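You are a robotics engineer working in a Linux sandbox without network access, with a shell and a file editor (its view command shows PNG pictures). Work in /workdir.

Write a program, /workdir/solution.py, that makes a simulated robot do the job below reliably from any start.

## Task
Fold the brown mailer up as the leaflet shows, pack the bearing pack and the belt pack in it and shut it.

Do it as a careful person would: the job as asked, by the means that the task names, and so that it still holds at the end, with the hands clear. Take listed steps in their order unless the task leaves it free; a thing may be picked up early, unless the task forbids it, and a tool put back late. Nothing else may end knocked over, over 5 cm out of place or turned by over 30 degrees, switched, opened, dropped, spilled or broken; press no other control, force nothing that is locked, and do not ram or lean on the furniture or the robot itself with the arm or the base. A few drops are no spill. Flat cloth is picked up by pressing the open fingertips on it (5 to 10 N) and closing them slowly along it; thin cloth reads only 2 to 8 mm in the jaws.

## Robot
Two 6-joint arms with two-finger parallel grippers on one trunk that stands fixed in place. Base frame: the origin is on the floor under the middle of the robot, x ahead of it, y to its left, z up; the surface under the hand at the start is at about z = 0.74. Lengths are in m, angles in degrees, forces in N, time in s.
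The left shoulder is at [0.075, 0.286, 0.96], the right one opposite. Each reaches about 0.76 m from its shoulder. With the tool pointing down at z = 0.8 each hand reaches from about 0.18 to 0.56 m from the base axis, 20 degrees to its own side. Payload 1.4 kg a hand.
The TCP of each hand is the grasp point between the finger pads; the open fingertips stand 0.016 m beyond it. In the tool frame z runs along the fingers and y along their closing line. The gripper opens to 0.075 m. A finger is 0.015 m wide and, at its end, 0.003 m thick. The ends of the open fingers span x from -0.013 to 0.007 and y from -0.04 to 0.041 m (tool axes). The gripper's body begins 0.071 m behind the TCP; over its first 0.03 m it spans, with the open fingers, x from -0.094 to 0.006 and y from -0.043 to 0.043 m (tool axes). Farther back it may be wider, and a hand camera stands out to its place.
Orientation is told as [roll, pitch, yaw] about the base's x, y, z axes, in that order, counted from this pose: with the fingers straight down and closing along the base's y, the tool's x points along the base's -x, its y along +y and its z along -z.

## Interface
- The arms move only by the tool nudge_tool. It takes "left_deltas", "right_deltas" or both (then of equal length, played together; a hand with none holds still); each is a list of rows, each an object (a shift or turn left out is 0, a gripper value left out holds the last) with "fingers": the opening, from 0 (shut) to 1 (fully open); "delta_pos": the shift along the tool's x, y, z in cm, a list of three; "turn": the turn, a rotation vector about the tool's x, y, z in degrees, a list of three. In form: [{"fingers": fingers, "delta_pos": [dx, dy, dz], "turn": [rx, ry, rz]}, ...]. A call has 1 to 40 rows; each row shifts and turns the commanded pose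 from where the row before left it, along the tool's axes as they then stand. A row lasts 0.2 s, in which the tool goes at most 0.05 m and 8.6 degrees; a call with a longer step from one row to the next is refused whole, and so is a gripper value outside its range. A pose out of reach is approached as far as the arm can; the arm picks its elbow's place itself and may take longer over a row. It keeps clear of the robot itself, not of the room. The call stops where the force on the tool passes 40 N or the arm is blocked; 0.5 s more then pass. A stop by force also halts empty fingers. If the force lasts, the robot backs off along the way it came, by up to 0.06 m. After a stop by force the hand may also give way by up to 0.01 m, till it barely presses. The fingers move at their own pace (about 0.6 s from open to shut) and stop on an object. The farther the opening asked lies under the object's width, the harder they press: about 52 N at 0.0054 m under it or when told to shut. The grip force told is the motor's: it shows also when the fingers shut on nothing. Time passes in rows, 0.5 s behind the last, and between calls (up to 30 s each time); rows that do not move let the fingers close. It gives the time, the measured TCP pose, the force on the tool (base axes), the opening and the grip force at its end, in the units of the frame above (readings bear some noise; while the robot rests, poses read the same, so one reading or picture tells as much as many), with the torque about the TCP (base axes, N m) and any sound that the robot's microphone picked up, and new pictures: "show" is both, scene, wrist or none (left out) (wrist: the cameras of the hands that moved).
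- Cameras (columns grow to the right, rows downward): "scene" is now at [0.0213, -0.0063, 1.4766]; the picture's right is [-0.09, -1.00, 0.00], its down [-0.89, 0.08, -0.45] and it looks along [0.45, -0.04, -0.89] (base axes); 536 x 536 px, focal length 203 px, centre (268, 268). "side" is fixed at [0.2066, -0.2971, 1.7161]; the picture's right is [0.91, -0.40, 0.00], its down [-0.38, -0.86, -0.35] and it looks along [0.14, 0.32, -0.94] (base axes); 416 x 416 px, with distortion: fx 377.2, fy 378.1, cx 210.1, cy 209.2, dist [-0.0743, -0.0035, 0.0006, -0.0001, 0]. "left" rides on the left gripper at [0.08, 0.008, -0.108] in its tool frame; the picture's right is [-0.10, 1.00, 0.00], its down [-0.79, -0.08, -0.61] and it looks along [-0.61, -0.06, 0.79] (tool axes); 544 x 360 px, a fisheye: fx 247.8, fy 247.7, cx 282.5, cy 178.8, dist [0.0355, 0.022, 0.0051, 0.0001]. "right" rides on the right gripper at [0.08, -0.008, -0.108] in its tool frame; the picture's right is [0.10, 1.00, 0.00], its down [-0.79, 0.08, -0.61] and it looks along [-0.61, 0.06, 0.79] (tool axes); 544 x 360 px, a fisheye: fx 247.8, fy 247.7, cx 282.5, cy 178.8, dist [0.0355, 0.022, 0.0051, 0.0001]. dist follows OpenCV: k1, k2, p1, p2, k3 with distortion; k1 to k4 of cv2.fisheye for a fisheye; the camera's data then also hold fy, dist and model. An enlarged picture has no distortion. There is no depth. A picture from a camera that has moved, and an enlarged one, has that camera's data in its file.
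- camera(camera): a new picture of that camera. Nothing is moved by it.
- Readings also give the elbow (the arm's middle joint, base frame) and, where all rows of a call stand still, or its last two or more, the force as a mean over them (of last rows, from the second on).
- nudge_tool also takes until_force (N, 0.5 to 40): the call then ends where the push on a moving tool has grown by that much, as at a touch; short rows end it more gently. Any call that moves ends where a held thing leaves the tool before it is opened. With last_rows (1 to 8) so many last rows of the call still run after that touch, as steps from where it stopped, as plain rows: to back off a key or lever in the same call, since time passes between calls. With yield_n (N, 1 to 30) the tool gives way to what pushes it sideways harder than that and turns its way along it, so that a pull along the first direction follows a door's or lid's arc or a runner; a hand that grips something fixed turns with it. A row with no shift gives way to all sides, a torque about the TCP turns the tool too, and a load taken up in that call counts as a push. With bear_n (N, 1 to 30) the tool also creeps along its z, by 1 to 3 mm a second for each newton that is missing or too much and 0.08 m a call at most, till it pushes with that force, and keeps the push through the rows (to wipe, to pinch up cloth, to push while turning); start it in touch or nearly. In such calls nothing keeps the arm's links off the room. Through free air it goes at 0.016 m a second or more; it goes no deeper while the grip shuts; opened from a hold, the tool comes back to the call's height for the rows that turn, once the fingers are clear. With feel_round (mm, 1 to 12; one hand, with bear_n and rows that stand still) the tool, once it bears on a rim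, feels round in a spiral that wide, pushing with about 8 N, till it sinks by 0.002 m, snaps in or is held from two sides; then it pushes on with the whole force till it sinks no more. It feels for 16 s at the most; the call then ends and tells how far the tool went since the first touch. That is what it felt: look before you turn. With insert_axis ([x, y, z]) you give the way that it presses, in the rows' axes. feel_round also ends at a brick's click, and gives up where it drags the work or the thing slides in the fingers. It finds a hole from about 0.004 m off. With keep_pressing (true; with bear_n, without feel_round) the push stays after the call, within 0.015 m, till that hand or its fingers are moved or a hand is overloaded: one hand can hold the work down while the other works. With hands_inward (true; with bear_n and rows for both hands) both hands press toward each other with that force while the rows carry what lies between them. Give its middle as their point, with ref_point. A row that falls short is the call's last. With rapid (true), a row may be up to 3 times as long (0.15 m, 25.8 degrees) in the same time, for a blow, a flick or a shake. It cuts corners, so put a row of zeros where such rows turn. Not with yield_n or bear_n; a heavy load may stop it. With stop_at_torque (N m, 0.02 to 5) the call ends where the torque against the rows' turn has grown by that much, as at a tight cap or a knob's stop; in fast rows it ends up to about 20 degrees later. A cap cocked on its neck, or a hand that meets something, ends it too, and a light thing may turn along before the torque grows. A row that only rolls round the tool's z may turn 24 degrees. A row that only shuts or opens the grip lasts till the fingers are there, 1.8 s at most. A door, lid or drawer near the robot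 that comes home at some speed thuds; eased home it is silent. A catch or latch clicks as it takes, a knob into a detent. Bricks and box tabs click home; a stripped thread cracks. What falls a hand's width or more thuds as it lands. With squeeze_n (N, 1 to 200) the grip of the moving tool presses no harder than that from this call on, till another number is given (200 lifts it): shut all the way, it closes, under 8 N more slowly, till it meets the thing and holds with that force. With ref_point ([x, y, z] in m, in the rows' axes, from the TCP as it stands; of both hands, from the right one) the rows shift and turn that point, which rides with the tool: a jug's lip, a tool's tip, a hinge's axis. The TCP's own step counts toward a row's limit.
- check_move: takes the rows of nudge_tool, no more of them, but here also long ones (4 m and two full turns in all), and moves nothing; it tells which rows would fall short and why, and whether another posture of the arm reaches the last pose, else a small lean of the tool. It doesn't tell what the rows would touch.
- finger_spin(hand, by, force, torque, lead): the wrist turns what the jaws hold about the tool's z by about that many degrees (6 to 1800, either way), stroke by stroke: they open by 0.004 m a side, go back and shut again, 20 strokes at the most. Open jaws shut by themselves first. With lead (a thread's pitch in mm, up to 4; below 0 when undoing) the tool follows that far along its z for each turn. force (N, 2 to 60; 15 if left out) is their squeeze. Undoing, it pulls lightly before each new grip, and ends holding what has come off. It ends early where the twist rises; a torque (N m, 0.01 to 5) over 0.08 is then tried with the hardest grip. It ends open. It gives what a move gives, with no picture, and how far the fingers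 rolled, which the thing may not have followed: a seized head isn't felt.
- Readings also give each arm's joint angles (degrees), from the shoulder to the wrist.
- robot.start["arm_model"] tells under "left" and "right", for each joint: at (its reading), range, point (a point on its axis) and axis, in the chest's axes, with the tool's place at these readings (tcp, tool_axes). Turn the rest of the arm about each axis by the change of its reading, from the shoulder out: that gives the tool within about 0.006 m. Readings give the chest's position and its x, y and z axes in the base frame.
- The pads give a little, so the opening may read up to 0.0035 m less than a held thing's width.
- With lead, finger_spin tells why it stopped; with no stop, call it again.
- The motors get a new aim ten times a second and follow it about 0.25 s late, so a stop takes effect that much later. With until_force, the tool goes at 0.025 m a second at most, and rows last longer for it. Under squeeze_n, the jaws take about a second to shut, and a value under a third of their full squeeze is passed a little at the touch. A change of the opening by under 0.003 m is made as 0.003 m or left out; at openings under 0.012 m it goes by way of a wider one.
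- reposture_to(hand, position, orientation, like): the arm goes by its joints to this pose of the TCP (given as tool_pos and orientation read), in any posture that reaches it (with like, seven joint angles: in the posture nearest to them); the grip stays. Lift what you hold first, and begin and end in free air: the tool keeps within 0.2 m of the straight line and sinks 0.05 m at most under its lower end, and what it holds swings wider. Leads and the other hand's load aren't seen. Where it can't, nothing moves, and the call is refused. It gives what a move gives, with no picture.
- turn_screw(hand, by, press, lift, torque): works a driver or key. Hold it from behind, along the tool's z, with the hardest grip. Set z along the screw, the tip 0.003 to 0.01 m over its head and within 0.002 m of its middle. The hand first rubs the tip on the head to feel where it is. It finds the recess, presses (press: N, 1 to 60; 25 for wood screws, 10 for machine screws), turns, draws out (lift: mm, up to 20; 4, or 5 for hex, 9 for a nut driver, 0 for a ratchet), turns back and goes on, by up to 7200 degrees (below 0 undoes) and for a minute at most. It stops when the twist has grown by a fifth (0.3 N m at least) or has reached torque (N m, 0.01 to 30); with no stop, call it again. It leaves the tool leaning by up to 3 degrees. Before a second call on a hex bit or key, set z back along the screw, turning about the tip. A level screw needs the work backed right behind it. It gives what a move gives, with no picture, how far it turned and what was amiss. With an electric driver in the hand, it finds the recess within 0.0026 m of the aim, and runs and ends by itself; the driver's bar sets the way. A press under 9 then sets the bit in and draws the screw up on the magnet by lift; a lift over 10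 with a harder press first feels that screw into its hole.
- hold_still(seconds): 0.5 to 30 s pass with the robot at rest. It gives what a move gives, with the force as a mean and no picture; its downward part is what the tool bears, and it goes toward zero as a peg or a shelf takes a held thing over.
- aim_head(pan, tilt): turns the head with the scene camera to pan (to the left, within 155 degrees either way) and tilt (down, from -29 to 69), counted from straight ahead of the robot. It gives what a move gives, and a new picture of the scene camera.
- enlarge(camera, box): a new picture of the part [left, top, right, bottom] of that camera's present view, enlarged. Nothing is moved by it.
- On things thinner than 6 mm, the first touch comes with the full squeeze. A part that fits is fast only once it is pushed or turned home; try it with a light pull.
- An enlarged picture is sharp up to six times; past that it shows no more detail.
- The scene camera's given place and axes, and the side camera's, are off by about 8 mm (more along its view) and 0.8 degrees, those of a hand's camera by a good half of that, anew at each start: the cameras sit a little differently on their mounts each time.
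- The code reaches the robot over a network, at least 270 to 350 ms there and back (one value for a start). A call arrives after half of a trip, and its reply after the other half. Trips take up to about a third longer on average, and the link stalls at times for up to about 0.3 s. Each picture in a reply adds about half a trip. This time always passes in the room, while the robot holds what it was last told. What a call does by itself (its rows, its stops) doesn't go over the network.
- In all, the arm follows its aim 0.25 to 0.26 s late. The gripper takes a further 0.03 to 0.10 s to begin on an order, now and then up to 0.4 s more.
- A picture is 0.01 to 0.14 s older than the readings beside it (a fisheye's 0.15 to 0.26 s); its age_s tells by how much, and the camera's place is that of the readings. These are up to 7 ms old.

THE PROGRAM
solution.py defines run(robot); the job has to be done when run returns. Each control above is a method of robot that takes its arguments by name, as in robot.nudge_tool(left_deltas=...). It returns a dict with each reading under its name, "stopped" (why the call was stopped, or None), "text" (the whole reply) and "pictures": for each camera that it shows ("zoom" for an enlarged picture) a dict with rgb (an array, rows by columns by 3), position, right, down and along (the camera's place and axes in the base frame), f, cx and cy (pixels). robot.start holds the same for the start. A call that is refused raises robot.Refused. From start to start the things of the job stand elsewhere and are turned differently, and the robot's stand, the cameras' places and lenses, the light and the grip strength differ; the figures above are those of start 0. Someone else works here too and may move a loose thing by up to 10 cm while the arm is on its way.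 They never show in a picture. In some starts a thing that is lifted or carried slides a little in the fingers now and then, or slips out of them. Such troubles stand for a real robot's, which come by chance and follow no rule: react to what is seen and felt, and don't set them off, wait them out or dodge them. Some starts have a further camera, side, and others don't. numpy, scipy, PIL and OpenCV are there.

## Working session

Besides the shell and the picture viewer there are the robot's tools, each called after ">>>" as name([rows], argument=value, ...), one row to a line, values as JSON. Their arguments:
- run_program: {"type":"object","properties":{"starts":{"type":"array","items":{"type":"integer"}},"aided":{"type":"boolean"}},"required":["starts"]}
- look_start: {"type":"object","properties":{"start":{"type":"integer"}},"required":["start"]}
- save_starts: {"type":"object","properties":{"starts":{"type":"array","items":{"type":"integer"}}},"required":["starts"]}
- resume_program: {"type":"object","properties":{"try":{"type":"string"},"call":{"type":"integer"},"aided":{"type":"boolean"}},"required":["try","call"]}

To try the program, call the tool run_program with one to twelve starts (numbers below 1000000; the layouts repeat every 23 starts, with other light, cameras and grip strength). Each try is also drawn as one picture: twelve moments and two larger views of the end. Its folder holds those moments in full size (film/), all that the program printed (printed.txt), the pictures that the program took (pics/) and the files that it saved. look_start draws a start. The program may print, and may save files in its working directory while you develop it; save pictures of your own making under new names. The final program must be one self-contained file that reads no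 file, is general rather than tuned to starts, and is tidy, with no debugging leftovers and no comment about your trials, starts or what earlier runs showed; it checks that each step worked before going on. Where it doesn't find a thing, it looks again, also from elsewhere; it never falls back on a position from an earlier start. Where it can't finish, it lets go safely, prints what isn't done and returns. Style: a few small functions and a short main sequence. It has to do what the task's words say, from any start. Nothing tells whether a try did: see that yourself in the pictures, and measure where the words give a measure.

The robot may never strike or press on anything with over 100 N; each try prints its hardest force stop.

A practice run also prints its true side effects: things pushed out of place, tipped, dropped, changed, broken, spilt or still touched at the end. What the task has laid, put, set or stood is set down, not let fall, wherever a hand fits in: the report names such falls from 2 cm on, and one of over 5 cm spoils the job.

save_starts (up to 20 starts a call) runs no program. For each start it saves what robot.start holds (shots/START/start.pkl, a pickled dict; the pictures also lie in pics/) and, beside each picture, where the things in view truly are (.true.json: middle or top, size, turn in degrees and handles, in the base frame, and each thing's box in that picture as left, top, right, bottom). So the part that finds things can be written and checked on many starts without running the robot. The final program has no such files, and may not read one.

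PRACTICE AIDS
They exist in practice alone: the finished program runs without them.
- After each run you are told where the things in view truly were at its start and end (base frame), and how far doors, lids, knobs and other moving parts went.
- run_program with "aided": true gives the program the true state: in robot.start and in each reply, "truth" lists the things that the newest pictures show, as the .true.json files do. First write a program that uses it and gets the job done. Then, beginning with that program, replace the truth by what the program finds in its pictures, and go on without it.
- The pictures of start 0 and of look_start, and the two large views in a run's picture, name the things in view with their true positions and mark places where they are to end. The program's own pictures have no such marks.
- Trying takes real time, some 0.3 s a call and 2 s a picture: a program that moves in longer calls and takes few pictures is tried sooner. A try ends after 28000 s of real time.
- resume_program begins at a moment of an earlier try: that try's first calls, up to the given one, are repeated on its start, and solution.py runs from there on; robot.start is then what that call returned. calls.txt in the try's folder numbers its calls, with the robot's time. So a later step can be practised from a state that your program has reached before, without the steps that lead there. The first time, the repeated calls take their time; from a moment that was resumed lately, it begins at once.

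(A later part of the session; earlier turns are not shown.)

```bash
cd /workdir; cat src/10_base.py src/20_arm.py src/50_setup.py
```

```text
"""Folds the brown mailer as its leaflet shows, packs the two packs and shuts the lid.

Lengths are in mm, angles in degrees, forces in N.  The box frame has its origin on the table under the
middle of the box's floor, X to the box's right, Y toward its lid and Z up.  A side is +1 (right) or -1 (left).
"""
import copy
import re
from collections import namedtuple

import cv2
import numpy as np
from scipy.ndimage import map_coordinates
from scipy.optimize import least_squares
from scipy.spatial.transform import Rotation

X, Y, Z = np.eye(3)
RIGHT, LEFT = 1, -1
SIDES = (RIGHT, LEFT)


class Failed(Exception):
    """A step that could not be done."""


def vec(*values):
    return np.array(values, float)


def unit(v):
    return v / np.maximum(np.linalg.norm(v, axis=-1, keepdims=True), 1e-9)


def dot(a, b):
    return (a * b).sum(-1)


def spin(rotation_vector):
    return cv2.Rodrigues(np.radians(np.asarray(rotation_vector, float)))[0]


def spin_of(matrix):
    return Rotation.from_matrix(matrix).as_rotvec(degrees=True)


def sin(angle):
    return np.sin(np.radians(angle))


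def cos(angle):
    return np.cos(np.radians(angle))


def bearing(x, y):
    return np.degrees(np.arctan2(y, x))


def wrap(angle):
    return (angle + 180) % 360 - 180


# ---------------------------------------------------------------- the mailer

CARD = 3.0
Panel = namedtuple('Panel', 'parent hinge axis outline')


def blank_panels():
    """The die line.  A panel is named by its kind, and by its side too if it comes in a pair."""
    def whole(half):
        return np.array(half + [(-x, y) for x, y in half[::-1]], float)

    def strip(x0, y0, x1, y1):
        return [(x0, -y0), (x1, -y1), (x1, y1), (x0, y0)]

    ear = [(85, 54.5), (129.5, 55), (133.4, 58.5), (133, 90.6), (110, 106.5), (85, 107.5)]
    wing = [(77, 113), (82, 113), (89, 116), (103, 126), (115.5, 140), (125.8, 156), (125.7, 188.5), (77, 205.7)]
    inner = [(153.1, 49.5), (208, 46.5), (208, 37), (210.6, 35.5), (210.6, 18.5), (208, 17)]
    panels = {
        'floor': Panel(None, 0 * X, X, whole([(88.2, -52.5), (88.2, 52.5)])),
        'front': Panel('floor', -52.5 * Y, -X, whole([(85, -52.5), (85, -110), (10.5, -110), (7.5, -102.5), (1, -99.5)])),
        'back': Panel('floor', 52.5 * Y, X, whole([(85, 52.5), (85, 110.5)])),
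        'lid': Panel('back', 110.5 * Y, X, whole([(77, 110.5), (77, 212.2)])),
        'tuck': Panel('lid', 212.2 * Y, X, whole([(72.5, 212.2), (72.5, 243), (70, 253), (62, 262), (52, 264.5)]))}
    for side in SIDES:
        for kind, parent, hinge, outline in (
                ('front ear', 'front', 85, [(x, -y) for x, y in ear]),
                ('back ear', 'back', 85, ear),
                ('wing', 'lid', 77, wing),
                ('outer', 'floor', 88.2, strip(88.2, 53.5, 146.3, 53.5)),
                ('rim', ('outer', side), 146.3, strip(146.3, 49.5, 153.1, 49.5)),
                ('inner', ('rim', side), 153.1, inner + [(x, -y) for x, y in inner[::-1]])):
            panels[kind, side] = Panel(parent, side * hinge * X, -side * Y, np.array(outline) * (side, 1.0))
    return panels


def border(outline, spacing=4):
    """Points along an outline and the outward normal at each."""
    turning = np.sign(cv2.contourArea(outline.astype('float32'), True))
    points, normals = [], []
    for a, b in zip(outline, np.roll(outline, -1, 0)):
        count = int(np.linalg.norm(b - a) / spacing)
        points += [[*(a + (b - a) * (i + 0.5) / count), 0] for i in range(count)]
        normals += [turning * unit(vec(b[1] - a[1], a[0] - b[0], 0))] * count
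    return np.array(points), np.array(normals)


def stencil(outline):
    mask = np.zeros((1200, 1200), 'uint8')
    return cv2.fillPoly(mask, [np.round(outline * 2 + 600).astype('int32')], 1).astype(bool)


def within(name, points):
    """Which points of the die line's plane lie on a panel."""
    u, v = np.clip(points[:, :2] * 2 + 600.5, 0, 1199).astype(int).T
    return STENCILS[name][v, u]


PANELS = blank_panels()
BORDERS = {name: border(panel.outline) for name, panel in PANELS.items()}
STENCILS = {name: stencil(panel.outline) for name, panel in PANELS.items()}
IS_CUT = np.concatenate([~np.any([within(other, points + 0.9 * normals) for other in PANELS if other != name], 0)
                         for name, (points, normals) in BORDERS.items()])
LATCHED = {'front': 90, 'back': 90, 'front ear': 90, 'back ear': 90, 'outer': 90, 'rim': 81, 'inner': 99}
RESTING = {'wing': 103, 'tuck': 55}     # where the lid's flaps stay once they are folded
MIDDLE = vec(0, 45, 0)                  # the flat blank's centre of mass


class Box:
    """Where the mailer lies, the direction of its Y, and how far each crease is folded."""

    def __init__(self, origin, heading, folds=None):
        self.origin, self.heading, self.folds = np.array(origin, float), heading, dict(folds or {})
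        self.axes = spin((heading - 90) * Z)

    def point(self, local):
        return self.origin + np.asarray(local) @ self.axes.T

    def local(self, point):
        return (np.asarray(point) - self.origin) @ self.axes

    def changed(self, shift=(0, 0, 0), folds=None):
        """A copy, shifted by x, y and a turn, with some folds replaced."""
        return Box(self.origin + (*shift[:2], 0), self.heading + shift[2], {**self.folds, **(folds or {})})

    def is_settled(self, name):
        """Whether a crease's angle is known for good: it is held by a side wall's tabs, or is that of a folded flap of the lid."""
        kind, sides = (name, SIDES) if isinstance(name, str) else (name[0], name[1:])
        if kind in RESTING:
            return self.folds.get(name) == RESTING[kind]
        return kind in LATCHED and any(self.folds.get(('inner', side)) == LATCHED['inner'] for side in sides)

    def frames(self):
        """For each panel, the map from the die line to its mid-plane in the base frame."""
        frames = {None: (self.axes, self.origin + CARD / 2 * Z)}
        for name, panel in PANELS.items():
            axes, origin = frames[panel.parent]
            fold = spin(panel.axis * self.folds.get(name, 0))
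            frames[name] = axes @ fold, origin + axes @ (panel.hinge - fold @ panel.hinge)
        del frames[None]
        return frames

    def edges(self):
        """Points on all panels' borders, their outward normals and their panels' normals."""
        parts = [(BORDERS[name][0] @ axes.T + origin, BORDERS[name][1] @ axes.T, np.tile(axes[:, 2], (len(BORDERS[name][0]), 1)))
                 for name, (axes, origin) in self.frames().items()]
        return [np.vstack(part) for part in zip(*parts)]

    def middle(self):
        """About where the centre of mass lies, in the box frame."""
        return MIDDLE * (1 + 2 * cos(self.folds.get('back', 0))) / 3

    def first_hit(self, eye, points):
        """At what share of the way from the eye to each point the card is met (inf for never)."""
        nearest = np.full(len(points), np.inf)
        for name, (axes, origin) in self.frames().items():
            start, rays = (eye - origin) @ axes, (points - eye) @ axes
            share = -start[2] / (rays[:, 2] + 1e-9)
            nearest = np.where(within(name, start + rays * share[:, None]) & (share > 0), np.minimum(nearest, share), nearest)
        return nearest


# ---------------------------------------------------------------- the arms

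LIMITS = vec([-148, 173], [-88, 118], [2, 175], [-88, 88], [2, 178], [-118, 118])
UPPER_ARM, FOREARM, FOREARM_BEND, WRIST, HAND, HAND_OFFSET, TIP = 264, 252.3, 13.76, 74, 182.3, 44, 16
MOTOR_GIVE = np.degrees(0.001 / vec(60, 60, 50, 10, 10, 10))    # degrees per N mm; this shows in the readings
WRIST_GIVE = vec(0, 0, 0, 0.0012, 0.0012, 0.0012)               # degrees per N mm; this does not
FRICTION_LAG = vec(0.28, 0.3, 0.28, 0.7, 0.75, 0.75)            # by which an unloaded joint trails its command
LOAD_FRICTION = 0.12
WEIGHTS = vec(0, 26, 20, 9.8, 9.8, 9.8)                         # what each joint carries, reckoned at the hand
BACKLASH = 0.1
TRUNK_CORNER = vec(140, 0, 855)                                 # the upper edge of its front
POINTING_DOWN = np.diag([-1.0, 1.0, -1.0])
NO_FORCE = np.zeros(3)
Way = namedtuple('Way', 'tip tool force grip', defaults=(NO_FORCE, None))


def tool(sail=0, back=0, out=0):
    """The right hand's axes in the box frame.  The fingers' slanted edge (the sail) first points along Y;
    the hand then leans back toward -Y and out toward X, and the whole is turned about Z by `sail`."""
    return spin(sail * Z) @ spin(out * Y) @ spin(back * X) @ spin(90 * Z) @ POINTING_DOWN


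class Arm:
    """Kinematics of one arm, with its errors of build, and the pose that it was last told."""

    def __init__(self, side):
        self.side, self.name = side, 'right' if side == RIGHT else 'left'
        self.shoulder = vec(60, -300 * side, 960)
        self.errors = np.zeros((6, 3))      # six joint zeros, base shift and turn, camera shift and turn
        self.friction, self.going = FRICTION_LAG.copy(), np.zeros(6)
        self.as_read = self.joints = self.opening = self.command = self.aim = self.turning_point = None

    def forward(self, q):
        """The fingertips' nominal place, the tool's axes, and the joints' torques for a force at a point.  Takes arrays too."""
        swing, lift, elbow, bend, yaw, roll = np.moveaxis(q, -1, 0)[..., None]
        out, across = cos(swing) * X + self.side * sin(swing) * Y, cos(swing) * Y - self.side * sin(swing) * X
        upper_arm, forearm, along, ahead = (sin(angle) * out + cos(angle) * Z for angle in (
            lift, lift + elbow - FOREARM_BEND, lift + elbow + bend, lift + elbow + bend + 90))
        joints = np.cumsum([self.shoulder + 0 * out, 20 * out, UPPER_ARM * upper_arm, FOREARM * forearm, WRIST * along, 0 * out], 0)
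        yaw, roll = self.side * (yaw - 90), self.side * roll
        unrolled, tool_z = cos(yaw) * across + sin(yaw) * along, cos(yaw) * along - sin(yaw) * across
        tool_x, tool_y = cos(roll) * ahead + sin(roll) * unrolled, cos(roll) * unrolled - sin(roll) * ahead
        joint_axes = np.array([self.side * Z + 0 * out, across, across, across, self.side * ahead, self.side * tool_z])
        return (joints[-1] + HAND * tool_z + HAND_OFFSET * tool_x, np.stack([tool_x, tool_y, tool_z], -1),
                lambda force, point: np.moveaxis(dot(np.cross(joint_axes, point - joints), force), 0, -1))

    def inverse(self, tip, axes):
        """The joint angles for a pose, or for an array of poses."""
        tool_x, tool_y, tool_z = np.moveaxis(axes, -1, 0)
        wrist = tip - HAND * tool_z - HAND_OFFSET * tool_x - self.shoulder
        out = unit(wrist * (1, 1, 0))
        pitch = bearing(tool_z[..., 2], dot(tool_z, out)) % 360
        yaw = np.degrees(np.arcsin(np.clip(dot(tool_z, np.cross(Z, out)), -1, 1)))
        unrolled = cos(pitch)[..., None] * out - sin(pitch)[..., None] * Z
        roll = bearing(dot(unrolled, tool_x), -dot(unrolled, tool_y))
        r, z = dot(wrist, out) - 20 - WRIST * sin(pitch), wrist[..., 2] - WRIST * cos(pitch)
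        elbow = np.degrees(np.arccos(np.clip((r * r + z * z - UPPER_ARM ** 2 - FOREARM ** 2) / (2 * UPPER_ARM * FOREARM), -1, 1)))
        lift = bearing(z, r) - bearing(UPPER_ARM + FOREARM * cos(elbow), FOREARM * sin(elbow))
        elbow += FOREARM_BEND
        return np.stack([self.side * bearing(out[..., 0], out[..., 1]), lift, elbow, pitch - lift - elbow,
                         90 - self.side * yaw, self.side * roll], -1)

    def torques(self, q, force=NO_FORCE):
        """The joints' torques from the arm's weight, and for a push of the fingertips."""
        tip, axes, torques = self.forward(q)
        return WEIGHTS * torques(-Z, tip - axes @ vec(35, 0, 140)), torques(force, tip)

    def give(self, q, force):
        """By how much the soft joints give under a push of the fingertips."""
        return (MOTOR_GIVE + WRIST_GIVE) * self.torques(q, force)[1]

    def sag(self, q):
        return WRIST_GIVE * self.torques(q)[0]

    def lag(self, q, force=NO_FORCE):
        weight, push = self.torques(q, force)
        return self.friction + LOAD_FRICTION * MOTOR_GIVE * abs(weight - push)

    def pose(self, q=None, errors=None):
        """Where the fingertips and the tool truly are at these joint readings."""
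        q, errors = self.joints if q is None else q, self.errors if errors is None else errors
        tip, axes, _ = self.forward(q + errors[:2].ravel() + self.sag(q))
        tilt = spin(errors[3])
        return self.shoulder + errors[2] + tilt @ (tip - self.shoulder), tilt @ axes

    def solve(self, way):
        tilt = spin(-self.errors[3])
        q = self.inverse(self.shoulder + tilt @ (way.tip - self.shoulder - self.errors[2]), tilt @ way.tool)
        return q - self.errors[:2].ravel() - self.sag(q)

    def outline(self, way, q):
        """Outermost points of the hand, its camera and the wrist."""
        width = 37 + (self.opening if way.grip is None else way.grip) / 2
        points = [way.tip + way.tool @ vec(*point) for point in (
            (0, 0, 0), (-81, width, -86), (-81, -width, -86), (6, width, -86), (6, -width, -86), (100, 0, -128), (-HAND_OFFSET, 0, -HAND))]
        pitch = q[..., 1:4].sum(-1, keepdims=True)
        return np.array(points + [points[-1] - WRIST * (sin(pitch) * unit((points[-1] - self.shoulder) * (1, 1, 0)) + cos(pitch) * Z)])

    def from_trunk(self, tip, axes, grip):
        """How far the hand keeps from the trunk, as the robot reckons it."""
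        width = 12 + (self.opening if grip is None else grip) / 2
        balls = vec([101, 0, -146, 24], [-86, width, -79, 41], [-86, -width, -79, 41], [-20, 17, -69, 73], [-20, -17, -69, 73],
                    [-47, 0, -137, 58], [-HAND_OFFSET, 0, -HAND, 52])
        x, _, z = np.moveaxis((tip - TRUNK_CORNER)[..., None] + axes @ balls[:, :3].T, -2, 0)
        return np.min(np.where(z > 0, np.hypot(np.maximum(x, 0), z), x) - balls[:, 3], -1)

    def margin(self, way):
        """What the arm has to spare at a pose: degrees to a joint's limit, or steps of 3 mm to its full stretch or the trunk."""
        q = self.inverse(way.tip, way.tool)
        told = self.forward(q + self.give(q, way.force)) if np.any(way.force) else way
        stretch = (UPPER_ARM + FOREARM) * (cos(6) - cos((q[..., 2] - FOREARM_BEND) / 2))
        return np.min([np.minimum(q - LIMITS[:, 0], LIMITS[:, 1] - q).min(-1), stretch / 3, self.from_trunk(*told[:2], way.grip) / 3], 0)

    def read(self, reading):
        axes = Rotation.from_euler('xyz', reading[self.name + '_orientation'], degrees=True).as_matrix() @ POINTING_DOWN
        self.as_read = 1000 * vec(*reading[self.name + '_tool_pos']) + TIP * axes[:, 2], axes
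        self.joints = self.inverse(*self.as_read) - BACKLASH * self.going
        self.opening = 1000 * reading[self.name + '_opening']

    def steps(self, ways, pace):
        """The poses, one for each row, on straight lines through the ways."""
        steps, last = [], self.aim
        for way in ways:
            turn, swing = spin_of(last.tool.T @ way.tool), abs(self.inverse(*way[:2]) - self.inverse(*last[:2]))[:5].max()
            count = int(np.ceil(max(max(np.linalg.norm(way.tip - last.tip), 4.5 * swing) / pace, np.linalg.norm(turn) / 7,
                                    np.linalg.norm(way.force - last.force) / 4, 1)))
            steps += [Way(last.tip + (way.tip - last.tip) * share, last.tool @ spin(turn * share),
                          last.force + (way.force - last.force) * share, way.grip)
                      for share in np.arange(1, count + 1) / count]
            last = way
        return steps

    def glide(self, way):
        """The poses, one for each row, on a straight line in joint space."""
        start, end = self.solve(self.aim), self.solve(way)
        poses = [self.pose(start + (end - start) * share) for share in np.linspace(0, 1, 9)]
        count = 1 + int(8 * max(max(np.linalg.norm(b[0] - a[0]) / 44, np.linalg.norm(spin_of(a[1].T @ b[1])) / 7.8)
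                                for a, b in zip(poses, poses[1:])))
        return [Way(*self.pose(start + (end - start) * i / count), grip=way.grip) for i in range(1, count)] + [way]

    def rows(self, steps):
        """Rows for the steps, each with the state after it.  The command leads each joint by its friction
        and by what the soft joint gives under the step's force."""
        rows, (point, axes), going, turning_point = [], self.command, self.going, self.turning_point
        for step in steps:
            q = self.solve(step)
            moving = (abs(q - turning_point) > 0.3) | ((q - turning_point) * going > 0)
            going, turning_point = np.where(moving, np.sign(q - turning_point), going), np.where(moving, q, turning_point)
            told = q + going * self.lag(q, step.force) + self.give(q, step.force)
            tip, new_axes, _ = self.forward(np.clip(told, LIMITS[:, 0] + 1, LIMITS[:, 1] - 1))
            shift, turn = (tip - TIP * new_axes[:, 2] - point) @ axes, spin_of(axes.T @ new_axes)
            share = 1 / max(1, np.linalg.norm(shift) / 49, np.linalg.norm(turn) / 8.5)
            point, axes = point + axes @ shift * share, axes @ spin(turn * share)
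            row = {'delta_pos': list(shift * share / 10), 'turn': list(turn * share)}
            rows.append((row if step.grip is None else {**row, 'fingers': step.grip / 75}, ((point, axes), step, going, turning_point)))
        return rows

    def learn_lag(self, travel):
        """After a move through free air, notes how far the joints that moved have stayed behind."""
        point, axes = self.command
        behind = self.inverse(point + TIP * axes[:, 2], axes) - self.joints
        self.friction += 0.3 * np.clip(behind * self.going - self.lag(self.joints), -0.5, 0.5) * (travel * self.going > 1.5)


# ---------------------------------------------------------------- getting ready

def find_blank(cell):
    """Finds the flat blank from the head, turning the head to other directions if need be."""
    for pan in (None, -10, -50, 30):
        if pan is not None:
            cell.head = View(cell.robot.aim_head(pan=pan, tilt=62)['pictures']['scene'])
        share, box = search_mailer(cell.overview(), Box((400, 0, 740), 0))
        if share > 0.5:
            view = cell.look(box.point(MIDDLE), 270)
            sighting = sight_blank(view, box)
            if sighting:
                cell.sightings.append((box, view, *sighting))
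                return recalibrate(cell)
    raise Failed('the flat mailer was not found')


def recalibrate(cell):
    last = cell.sightings[-1][0]
    cell.head_errors, cell.box = adjust(cell.sightings, cell.arms, cell.head_errors, 740)
    cell.sightings = [(cell.box if box is last else box, *rest) for box, *rest in cell.sightings]
    for arm in cell.arms.values():
        arm.aim = Way(*arm.pose())


LOOKOUTS = [((50, -50, 140), tool(0, 0, 0)), ((110, -20, 120), tool(10, 0, 35)), ((70, 10, 110), tool(90, 35, 0)),
            ((50, -70, 120), tool(55, 0, -15)), ((30, -70, 130), tool(-5, 30, 0))]


def calibrate(cell, side, lookouts):
    """Looks at the blank from the hand in several postures and fits the arm's errors.  Returns the views."""
    arm, views = cell.arms[side], []
    toward = (cell.box.point(MIDDLE) - arm.shoulder) * (1, 1, 0)
    spot = arm.shoulder + unit(toward) * np.clip(np.linalg.norm(toward) - 30, 360, 450)
    frame = Box((*spot[:2], cell.box.origin[2]), bearing(*toward[:2]) - 40 * side)
    for point, axes in lookouts:
        Hand(cell, side, frame).fly(Way(vec(*point), axes, grip=OPEN))
        views.append(cell.look_from_hand(side))
        sighting = sight_blank(views[-1], cell.box)
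        if sighting:
            cell.sightings.append((cell.box, views[-1], *sighting))
            if sum(view.arm is arm for _, view, *_ in cell.sightings) == 1:
                recalibrate(cell)
    cell.park(side)
    recalibrate(cell)
    return views


def get_ready(cell):
    for side in SIDES:
        cell.repose(side)
    find_blank(cell)
    views = calibrate(cell, RIGHT, LOOKOUTS) + calibrate(cell, LEFT, LOOKOUTS)
    views = [view.correct(view.arm.errors) for view in views] + [cell.overview()]
    cell.table = Table(views, cell.box)
    find_packs(cell, views, PACKS)
```

```bash
cd /workdir; cat src/30_vision.py src/40_cell.py
```

```text
# ---------------------------------------------------------------- pictures

class View:
    """A picture with its camera.  `red` and `blue` are log colour ratios, counted from the table's green."""

    def __init__(self, picture, arm=None):
        self.lens = {key: picture.get(key) for key in ('f', 'fy', 'cx', 'cy', 'dist', 'model')}
        self.told = 1000 * vec(*picture['position']), np.c_[picture['right'], picture['down'], picture['along']]
        self.arm, self.joints, self.hand = arm, arm and arm.joints, arm and arm.as_read
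        self.eye, self.axes = self.told
        logs = np.log(cv2.GaussianBlur(picture['rgb'].astype('float32'), (0, 0), 0.7) + 4)
        self.light, red, blue = logs[..., 1], logs[..., 0] - logs[..., 1], logs[..., 2] - logs[..., 1]
        green = (self.light > 3.7) & (red < 0.08) & (red > -0.3) & (blue < -0.08) & (blue > -0.5)
        table = [np.median(part[green]) for part in (red, blue, self.light)] if green.sum() > 500 else (-0.1, -0.3, 4.8)
        self.red, self.blue, self.table_light = red - table[0], blue - table[1], table[2]

    def correct(self, errors):
        """Sets the camera's true place, from its arm's errors or from its own shift and turn."""
        eye, axes = self.told
        if self.arm:
            (told_tip, told_tool), (tip, true_tool) = self.hand, self.arm.pose(self.joints, errors)
            eye = tip + true_tool @ ((eye - told_tip) @ told_tool + errors[4])
            self.eye, self.axes = eye, true_tool @ spin(errors[5]) @ told_tool.T @ axes
        else:
            self.eye, self.axes = eye + errors[0], spin(errors[1]) @ axes
        return self

    def project(self, points):
        x, y, z = np.moveaxis((points - self.eye) @ self.axes, -1, 0)
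        lens = self.lens
        if lens['model'] == 'fisheye':
            radius = np.hypot(x, y) + 1e-9
            angle = np.arctan2(radius, z)
            scale = angle * np.polyval([*lens['dist'][::-1], 1], angle ** 2) / radius
        else:
            scale = 1 / np.maximum(z, 1)
        return np.stack([lens['cx'] + lens['f'] * x * scale, lens['cy'] + (lens['fy'] or lens['f']) * y * scale], -1)

    def sample(self, pixels, *channels):
        where = [pixels[..., 1] - 0.5, pixels[..., 0] - 0.5]
        return [map_coordinates(getattr(self, name), where, order=1, cval=np.nan) for name in channels or ('red', 'blue', 'light')]


def is_table(red, blue, light):
    return (abs(red) < 0.1) & (abs(blue) < 0.12) & (light > 3.3)


def is_card(red, blue, light):
    return (red > 0.29) & (red < 0.62) & (blue < -0.06) & (blue > -0.42) & (light > 3.2)


CELL = 3
GRID = np.stack(np.meshgrid(np.arange(-100, 900, CELL), np.arange(-900, 800, CELL), indexing='ij'), -1)


def from_above(view, height):
    """The view's colours on a level grid."""
    return view.sample(view.project(np.dstack([GRID, np.full(GRID.shape[:2], height)])))


def search_mailer(view, box, turn=180):
    """The place and heading at which the mailer, folded like `box`, fits the picture best, and the share of it that does."""
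    height, middle = box.origin[2] + CARD, box.point(MIDDLE)
    colours = from_above(view, height)
    evidence = is_card(*colours).astype('float32') - is_table(*colours)
    half, best = 100, (0, box)
    for heading in box.heading + np.arange(-turn, turn, 4):
        turned = Box(middle - spin((heading - 90) * Z) @ MIDDLE, heading, box.folds)
        shape = np.zeros((2 * half + 1, 2 * half + 1), 'float32')
        for name, (axes, origin) in turned.frames().items():
            rays = origin + PANELS[name].outline @ axes[:, :2].T - view.eye
            corners = (view.eye + rays * (height - view.eye[2]) / rays[:, 2:] - middle) / CELL + half
            cv2.fillPoly(shape, [np.round(corners[:, 1::-1]).astype('int32')], 1)
        scores = cv2.filter2D(evidence, -1, 2 * shape - cv2.dilate(shape, np.ones((11, 11))), borderType=cv2.BORDER_CONSTANT)
        spot = np.unravel_index(scores.argmax(), scores.shape)
        if scores[spot] / shape.sum() > best[0]:
            best = scores[spot] / shape.sum(), turned.changed((*GRID[spot] - middle[:2], 0))
    return best


Pack = namedtuple('Pack', 'length width berth is_its_colour')
PACK_HEIGHT = 17
PACKS = {'belt pack': Pack(70, 48, 27, lambda red, blue, light: (blue > 0.4) & (red < 0.05)),
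         'bearing pack': Pack(64, 38, -30, lambda red, blue, light: (red > 0.64) & (blue < -0.3))}


def pack_outlines(view, pack, level):
    """Outlines on a level of what has a pack's colour: by itself, and with the pale label and glare next to it."""
    red, blue, light = from_above(view, level)
    own = pack.is_its_colour(red, blue, light).astype('uint8')
    pale = (blue + 0.3 * red > 0.1) & (light > view.table_light - 0.45) & (cv2.dilate(own, np.ones((23, 23))) > 0)
    masks = [cv2.morphologyEx(mask, cv2.MORPH_CLOSE, np.ones((size, size))) for mask, size in ((own, 11), (own | pale, 3))]
    return [[cv2.convexHull(GRID[c[:, 0, 1], c[:, 0, 0]].astype('float32'))
             for c in cv2.findContours(mask, cv2.RETR_EXTERNAL, cv2.CHAIN_APPROX_NONE)[0] if len(c) > 30] for mask in masks]


def sight_pack(views, pack, height):
    """The frame of what is most like a pack on the table, X along its length.  Its footprint is what its outline
    covers both at its foot and at its top."""
    best, least = None, 22
    ring = np.array([(x * (pack.length / 2 + 25), y * (pack.width / 2 + 25), 0) for x in (-1, -0.5, 0, 0.5, 1) for y in (-1, 1)])
    for view in views:
        for feet, tops in zip(pack_outlines(view, pack, height), pack_outlines(view, pack, height + PACK_HEIGHT)):
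            for area, common in (cv2.intersectConvexConvex(foot, top) for foot in feet for top in tops):
                if area > 0.6 * pack.length * pack.width:
                    centre, size, angle = cv2.minAreaRect(common)
                    frame = Box((*centre, height), angle + 90 * (size[0] > size[1]))
                    misfit = (abs(max(size) + 2 - pack.length) + abs(min(size) + 2 - pack.width) + 25 * (1 - area / np.prod(size))
                              + np.linalg.norm(frame.origin - view.eye) / view.lens['f'] * 3)
                    if misfit < least and is_table(*view.sample(view.project(frame.point(ring)))).mean() > 0.25:
                        best, least = frame, misfit
    return best


Match = namedtuple('Match', 'index face normal pixel')


def edge_points(box, match):
    points, _, faces = box.edges()
    return points[match.index] + faces[match.index] * match.face[:, None]


def match_outline(view, box, reach, is_beyond):
    """Pairs points of the box's silhouette with the steps from card to what lies beyond, within `reach` pixels of them."""
    points, outward, faces = box.edges()
    pixels = view.project(points)
    along = unit(view.project(points + np.cross(outward, faces)) - pixels)
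    normal = along[:, ::-1] * (1, -1)
    normal *= np.sign(((view.project(points + outward) - pixels) * normal).sum(1, keepdims=True))
    face = CARD / 2 * np.sign(((view.project(points + faces) - pixels) * normal).sum(1))
    points = points + faces * face[:, None]
    index = np.flatnonzero(np.isinf(box.first_hit(view.eye, points + 3 * outward)) & np.isinf(box.first_hit(view.eye, points + 7 * outward)))
    pixels, normal, offsets = view.project(points[index]), normal[index], np.arange(-reach - 3, reach + 3.1, 0.5)
    colours = view.sample(pixels[:, None] + normal[:, None] * offsets[:, None])
    red = np.nan_to_num(colours[0])
    step = np.where(is_card(*colours)[:, :-12] & is_beyond(*colours)[:, 12:], red[:, 4:-8] - red[:, 8:-4], 0)
    near = abs(offsets[6:-6] - offsets[6:-6][(step - 0.002 * abs(offsets[6:-6])).argmax(1), None]) < 2.1
    weight = np.maximum(step * near, 0) ** 2
    found = weight.max(1) > 0.08 ** 2
    offset = (weight @ offsets[6:-6])[found] / weight.sum(1)[found] + 0.35
    return Match(index[found], face[index][found], normal[found], pixels[found] + normal[found] * offset[:, None])


def misfit(view, points, match):
    return ((view.project(points) - match.pixel) * match.normal).sum(1)


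def sight_blank(view, box):
    """Finds the flat blank's outline in a view whose camera is known only roughly: its points and their pixels."""
    probe, nudge = copy.copy(view), np.zeros(6)

    def residuals(nudge):
        probe.eye, probe.axes = view.eye + nudge[:3], spin(nudge[3:]) @ view.axes
        return np.r_[misfit(probe, points, match), nudge / (15, 15, 15, 4, 4, 4)]

    for reach in (40, 25, 12, 6, 3, 3):
        match = match_outline(probe, box, reach, is_table)
        points = edge_points(box, match)
        nudge = least_squares(residuals, nudge, loss='cauchy', f_scale=max(0.7, reach / 5)).x
        errors = residuals(nudge)[:-6]
    good = abs(errors) < 1.5
    if good.sum() < 70 or good.mean() < 0.8:
        return None
    keep = np.flatnonzero(good)[::max(1, good.sum() // 90)]
    return box.local(points[keep]), Match(*(part[keep] for part in match))


class Likeness:
    """Scores how well a mailer explains a picture: by the card that it covers, and by the dark lines of its cut edges."""

    def __init__(self, view):
        self.view = view
        lines = cv2.morphologyEx(view.light, cv2.MORPH_BLACKHAT, np.ones((7, 7)))
        self.card = cv2.morphologyEx(((view.red > 0.31) & (view.light > 2.9)).astype('uint8'), cv2.MORPH_CLOSE, np.ones((5, 5))) > 0
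        self.table = is_table(view.red, view.blue, view.light) & ~self.card
        self.worth = (1.3 * self.card - 0.7 * self.table - 0.3).astype('float32')
        self.lines = cv2.GaussianBlur(np.clip(4 * lines - 0.5, 0, 1) * self.card, (0, 0), 2)

    def cover(self, box):
        mask = np.zeros(self.card.shape, 'uint8')
        for name, (axes, origin) in box.frames().items():
            corners = np.round(8 * self.view.project(origin + PANELS[name].outline @ axes[:, :2].T) - 4).astype('int32')
            cv2.fillPoly(mask, [corners], 1, shift=3)
        return mask

    def score(self, box):
        points, outward, _ = (part[IS_CUT] for part in box.edges())
        facing = np.clip(2 * dot(outward, unit(self.view.eye - points)), 0, 1) * (box.first_hit(self.view.eye, points + outward) > 1)
        column, row = np.clip(self.view.project(points), 0, vec(*self.card.shape[::-1]) - 1).astype(int).T
        return cv2.sumElems(self.worth * self.cover(box))[0] + 40 * facing @ self.lines[row, column]

    def flaw(self, box):
        """The share of the mailer's area that is seen to be table, or by which the card is seen to reach beyond it."""
        cover, margin = self.cover(box), np.ones((9, 9))
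        blobs = cv2.connectedComponents(self.card.astype('uint8'))[1]
        beyond = np.isin(blobs, blobs[self.card & (cover > 0)]) & (cv2.dilate(cover, margin, iterations=4) > cv2.dilate(cover, margin))
        beyond &= cv2.dilate(self.table.astype('uint8'), margin, iterations=2) > 0
        return ((self.table & (cv2.erode(cover, margin) > 0)).sum() + beyond.sum()) / max(1, cover.sum())


def fit_mailer(view, box, worked, alone):
    """Fits the mailer's place and its folds to a picture; the creases just worked on may have any angle,
    and the others may have given a little, unless the first are to be fitted alone.  Returns None where the picture belies the fit."""
    def moved(change):
        return box.changed(change[:3], {name: box.folds.get(name, 0) + turn for name, turn in zip(creases, change[3:])})

    def merit(guess):
        return likeness.score(guess) - sum(abs(guess.folds[name] - expected.get(name, 0)) * (1.5 if name in worked else 5) for name in creases)

    likeness, expected = Likeness(view), box.folds
    creases = [name for name in PANELS if (name in worked or name in expected and not alone) and not box.is_settled(name)]
    doubts = [15] * 3 + [1.5 if name == 'front' or 'ear' in name[0] else 15 for name in creases]
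    for side in (side for side in SIDES if ('inner', side) in creases and ('inner', side) in worked):
        box = max((box.changed(folds={('outer', side): outer, ('rim', side): 0.42 * curl, ('inner', side): 0.58 * curl})
                   for outer in range(20, 91, 10) for curl in (0, 60, 90, 120, 179)), key=merit)
    for reaches, stride in (((25, 12), 5), ((8, 4), 3), ((3,), 1.5)):
        for reach in reaches:
            match = match_outline(view, box, reach, lambda red, blue, light: red < 0.25)
            box = moved(least_squares(lambda change: np.r_[misfit(view, edge_points(moved(change), match), match), change / doubts],
                                      np.zeros(len(doubts)), loss='cauchy', f_scale=max(0.7, reach / 5), max_nfev=6).x)
        for name in creases:
            angles = [box.folds[name] + stride * step for step in range(-3, 4)]
            if stride > 4:
                angles += list(range(-50, 125, 5) if name in worked else expected[name] + np.arange(-30, 21, 5))
            box = max((box.changed(folds={name: angle}) for angle in angles), key=merit)
    return box if likeness.flaw(box) < 0.03 and likeness.card[likeness.cover(box) > 0].mean() > 0.35 else None


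ARM_DOUBT = vec([1, 1.5, 1.5], [2.5, 2.5, 2.5], [5, 5, 5], [1, 1, 1], [4, 4, 4], [0.5, 0.5, 0.5])
HEAD_DOUBT = vec([10, 10, 15], [0.9, 0.9, 0.9])


def adjust(sightings, arms, head_errors, table):
    """Fits the arms' and cameras' errors, the table's height and the blank's places to all sightings.
    Each sighting is (box, view, points of the blank, match).  Returns the head's errors and the last box."""
    boxes = list({id(box): box for box, *_ in sightings}.values())
    doubts = np.vstack([HEAD_DOUBT, ARM_DOUBT, ARM_DOUBT, [[60, 60, 20]] * len(boxes)])

    def unpack(values):
        rows = values[1:].reshape(-1, 3) * doubts
        placed = {id(box): Box((*box.origin[:2] + shift[:2], table + 5 * values[0]), box.heading + shift[2])
                  for box, shift in zip(boxes, rows[14:])}
        return {None: rows[:2], arms[RIGHT]: rows[2:8], arms[LEFT]: rows[8:14]}, placed

    def residuals(values):
        errors, placed = unpack(values)
        return np.concatenate([values] + [
            (0.3 if view.arm else 0.6) * misfit(view.correct(errors[view.arm]), placed[id(box)].point(points), match)
            for box, view, points, match in sightings])

    known = np.vstack([head_errors, arms[RIGHT].errors, arms[LEFT].errors, np.zeros((len(boxes), 3))])
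    errors, placed = unpack(least_squares(residuals, np.r_[0, (known / doubts).ravel()], max_nfev=8).x)
    for arm in arms.values():
        arm.errors = errors[arm]
    return errors[None], placed[id(boxes[-1])]


# ---------------------------------------------------------------- the robot

OPEN, SHUT = 75, 0


class Cell:
    """The robot, and what is known of the table and the mailer."""

    def __init__(self, robot):
        self.robot, self.reading = robot, robot.start
        self.arms = {side: Arm(side) for side in SIDES}
        self.head, self.head_errors = View(robot.start['pictures']['scene']), np.zeros((2, 3))
        self.box = self.table = None
        self.sightings, self.sounds, self.packs = [], [], {}
        self.note(robot.start)

    def note(self, reading):
        self.reading = reading
        self.sounds += re.findall('heard: (.*)', reading['text'])
        for arm in self.arms.values():
            arm.read(reading)

    def play(self, steps, settle=1, **options):
        """Runs the steps of one or both arms.  Card that gives way in the fingers stops a call; the rest then follows."""
        done, count = 0, max(map(len, steps.values())) + settle
        while done < count:
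            plans = {self.arms[side]: self.arms[side].rows((part + part[-1:] * count)[done:min(count, done + 40)]) for side, part in steps.items()}
            self.note(self.robot.nudge_tool(**{arm.name + '_deltas': [row for row, _ in plan] for arm, plan in plans.items()}, **options))
            stopped = self.reading['stopped'] or ''
            gave_way = re.search(r'row (\d+).*left the tool', stopped)
            if not gave_way and (stopped or 'short' in self.reading['text']):
                raise Failed(f'a move was cut short: {stopped or "out of reach"}')
            ran = int(gave_way[1]) if gave_way else min(40, count - done)
            for arm, plan in plans.items():
                arm.command, arm.aim, arm.going, arm.turning_point = plan[ran - 1][1]
            for side, arm in self.arms.items() if gave_way else ():
                tip, axes = arm.as_read
                arm.command, steps = (tip - TIP * axes[:, 2], axes), {side: [arm.aim], **steps}
            done += ran

    def check_reach(self, side, ways):
        if min(self.arms[side].margin(way) for way in ways) < 0:
            raise Failed(f'the {self.arms[side].name} hand cannot reach its work')

    def move(self, side, *ways, pace=25, braced=False, **options):
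        """Moves a hand along straight lines.  If braced, the other hand pushes back as hard as this one pushes."""
        self.check_reach(side, ways)
        steps = {side: self.arms[side].steps(ways, pace)}
        if braced:
            steps[-side] = [self.arms[-side].aim._replace(force=step.force * (-1, -1, 0)) for step in steps[side]]
        self.play(steps, **options)

    def fly(self, goals):
        """Moves hands through free air, each by its ways in turn."""
        steps, starts = {}, {}
        for side, ways in goals.items():
            self.check_reach(side, ways)
            arm, steps[side] = copy.copy(self.arms[side]), []
            for way in ways:
                steps[side] += arm.glide(way)
                arm.aim = way
            starts[side] = arm.solve(steps[side][-3:][0]) if len(steps[side]) > 2 else arm.joints
        self.play(steps, settle=2)
        for side, start in starts.items():
            self.arms[side].learn_lag(self.arms[side].joints - start)

    def parking(self, side):
        return Way(vec(225, -300 * side, 930), POINTING_DOWN)

    def park(self, *sides):
        self.fly({side: [self.parking(side)._replace(grip=SHUT)] for side in sides})

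    def repose(self, side):
        """Sends a hand to its parking pose by its joints, which also makes its command known."""
        arm, way = self.arms[side], self.parking(side)
        like = list(arm.solve(way))
        self.note(self.robot.reposture_to(hand=arm.name, position=list((way.tip + TIP * Z) / 1000), orientation=[0, 0, 0],
                                          like=like[:2] + [0] + like[2:]))
        arm.command, arm.aim = (way.tip + TIP * Z, way.tool), Way(*arm.pose())
        arm.going, arm.turning_point = np.zeros(6), arm.joints

    def withdraw(self):
        """Sets down a pack that is held, lets go, draws both hands back along their fingers and parks them, wherever they were stopped."""
        for side, arm in self.arms.items():
            tip, axes = arm.pose()
            if self.box and arm.opening > 30 and self.reading[arm.name + '_grasp_force'] > 8:
                rows = [{'delta_pos': list(-Z @ axes)}] * int(np.clip((tip[2] - self.box.origin[2]) / 10, 1, 40))
                self.note(self.robot.nudge_tool(**{arm.name + '_deltas': rows}, until_force=15))
            if np.linalg.norm(tip - self.parking(side).tip) > 60:
                rows = [{'fingers': min(arm.opening + 40, OPEN) / OPEN if arm.opening > 1 else 0}] * 4 + [{'delta_pos': [0, 0, -2.5]}] * 6
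                self.note(self.robot.nudge_tool(**{arm.name + '_deltas': rows}))
        for side in SIDES:
            self.repose(side)

    def look(self, point, radius):
        """An enlarged picture from the head, of a ball round the point."""
        self.head.correct(self.head_errors)
        centre, half = self.head.project(point), radius * self.head.lens['f'] / ((point - self.head.eye) @ self.head.axes[:, 2])
        corners = np.clip(np.r_[centre - half, centre + half], 0, 2 * self.head.lens['cx'])
        return View(self.robot.enlarge(camera='scene', box=[int(c) for c in corners])['pictures']['zoom']).correct(self.head_errors)

    def overview(self):
        return View(self.robot.camera(camera='scene')['pictures']['scene']).correct(self.head_errors)

    def track(self, *creases, alone=False):
        """Looks where the mailer is now and how far the named creases are folded; searches for it if it was moved."""
        for attempt in range(3):
            guess = search_mailer(self.overview(), self.box, 60)[1] if attempt else self.box
            found = fit_mailer(self.look(guess.point((0, 30, 20)), 260), guess, creases, alone and not attempt)
            if found:
                self.box = found
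                return
        raise Failed('the mailer is not where, or not folded as, it should be')

    def look_from_hand(self, side):
        arm = self.arms[side]
        return View(self.robot.camera(camera=arm.name)['pictures'][arm.name], arm).correct(arm.errors)


def placed(frame, side, way):
    """A way given in a box's frame for the right hand, in the base frame; mirrored if it is for the left."""
    mirror = frame.axes * (side, 1, 1)
    return Way(frame.origin + mirror @ way.tip, mirror @ way.tool * (1, side, 1), mirror @ way.force, way.grip)


class Rehearsal:
    """Stands in for a hand and only notes the ways that it is sent."""

    def __init__(self, side, frame):
        self.side, self.frame, self.ways = side, frame, []

    def note(self, ways):
        for way in ways:
            self.ways.append(way._replace(grip=self.ways[-1].grip) if way.grip is None and self.ways else way)

    def fly(self, *ways):
        self.note(ways)

    def move(self, *ways, **manner):
        self.note(ways)

    def park(self):
        pass

    def look(self, *kinds):
        pass

    def check_grip(self, layers):
        pass

    def heard(self, sound):
        return False

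    def crease(self, kind):
        return kind if kind in PANELS else (kind, self.side)

    def fold(self, kind):
        return self.frame.folds.get(self.crease(kind), 0)

    def assume(self, folds):
        """Notes how some creases on this hand's side must stand now."""
        self.frame.folds.update({self.crease(kind): angle for kind, angle in folds.items()})

    def press(self, point, axes, force, grip):
        """Comes down on a point and presses on it."""
        self.fly(Way(point + 40 * Z, axes, grip=grip))
        self.move(Way(point + 10 * Z, axes), Way(point, axes), Way(point, axes), Way(point, axes, -force * Z), pace=12)

    def pinch(self, *ways):
        self.move(*ways, ways[-1]._replace(grip=SHUT))
        self.check_grip(1)

    def back_off(self, distance=70):
        tip, axes, *_ = self.ways[-1]
        self.move(Way(tip, axes), Way(tip - distance * axes[:, 2], axes))

    def leave(self, distance=70):
        self.back_off(distance)
        self.park()


class Hand(Rehearsal):
    """A hand at work.  Its ways are written as for the right hand, in the mailer's frame or another."""

    def __init__(self, cell, side, frame=None):
        super().__init__(side, frame or cell.box)
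        self.cell, self.arm, self.sounds_before = cell, cell.arms[side], len(cell.sounds)

    def placed(self, ways):
        self.note(ways)
        return [placed(self.frame, self.side, way) for way in ways]

    def fly(self, *ways):
        self.cell.fly({self.side: self.placed(ways)})

    def move(self, *ways, **manner):
        self.cell.move(self.side, *self.placed(ways), **manner)

    def check_grip(self, layers):
        if not -2.2 < self.arm.opening - layers * CARD < 1.5 * layers ** 2:
            raise Failed(f'the {self.arm.name} hand does not hold the card as it should')

    def park(self):
        self.cell.park(self.side)

    def look(self, *kinds):
        """Sets the frame anew where the mailer is seen now.  The named creases on this hand's side may have changed."""
        self.cell.track(*map(self.crease, kinds), alone=True)
        self.frame = self.cell.box

    def assume(self, folds):
        super().assume(folds)
        self.cell.box.folds.update({self.crease(kind): angle for kind, angle in folds.items()})

    def heard(self, sound):
        """Whether a sound was heard since this hand began its work."""
        return any(sound in text for text in self.cell.sounds[self.sounds_before:])

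    def miss(self):
        """How far the fingertips are from where they were sent."""
        return (self.arm.pose()[0] - self.arm.aim.tip) @ self.frame.axes * (self.side, 1, 1)
```

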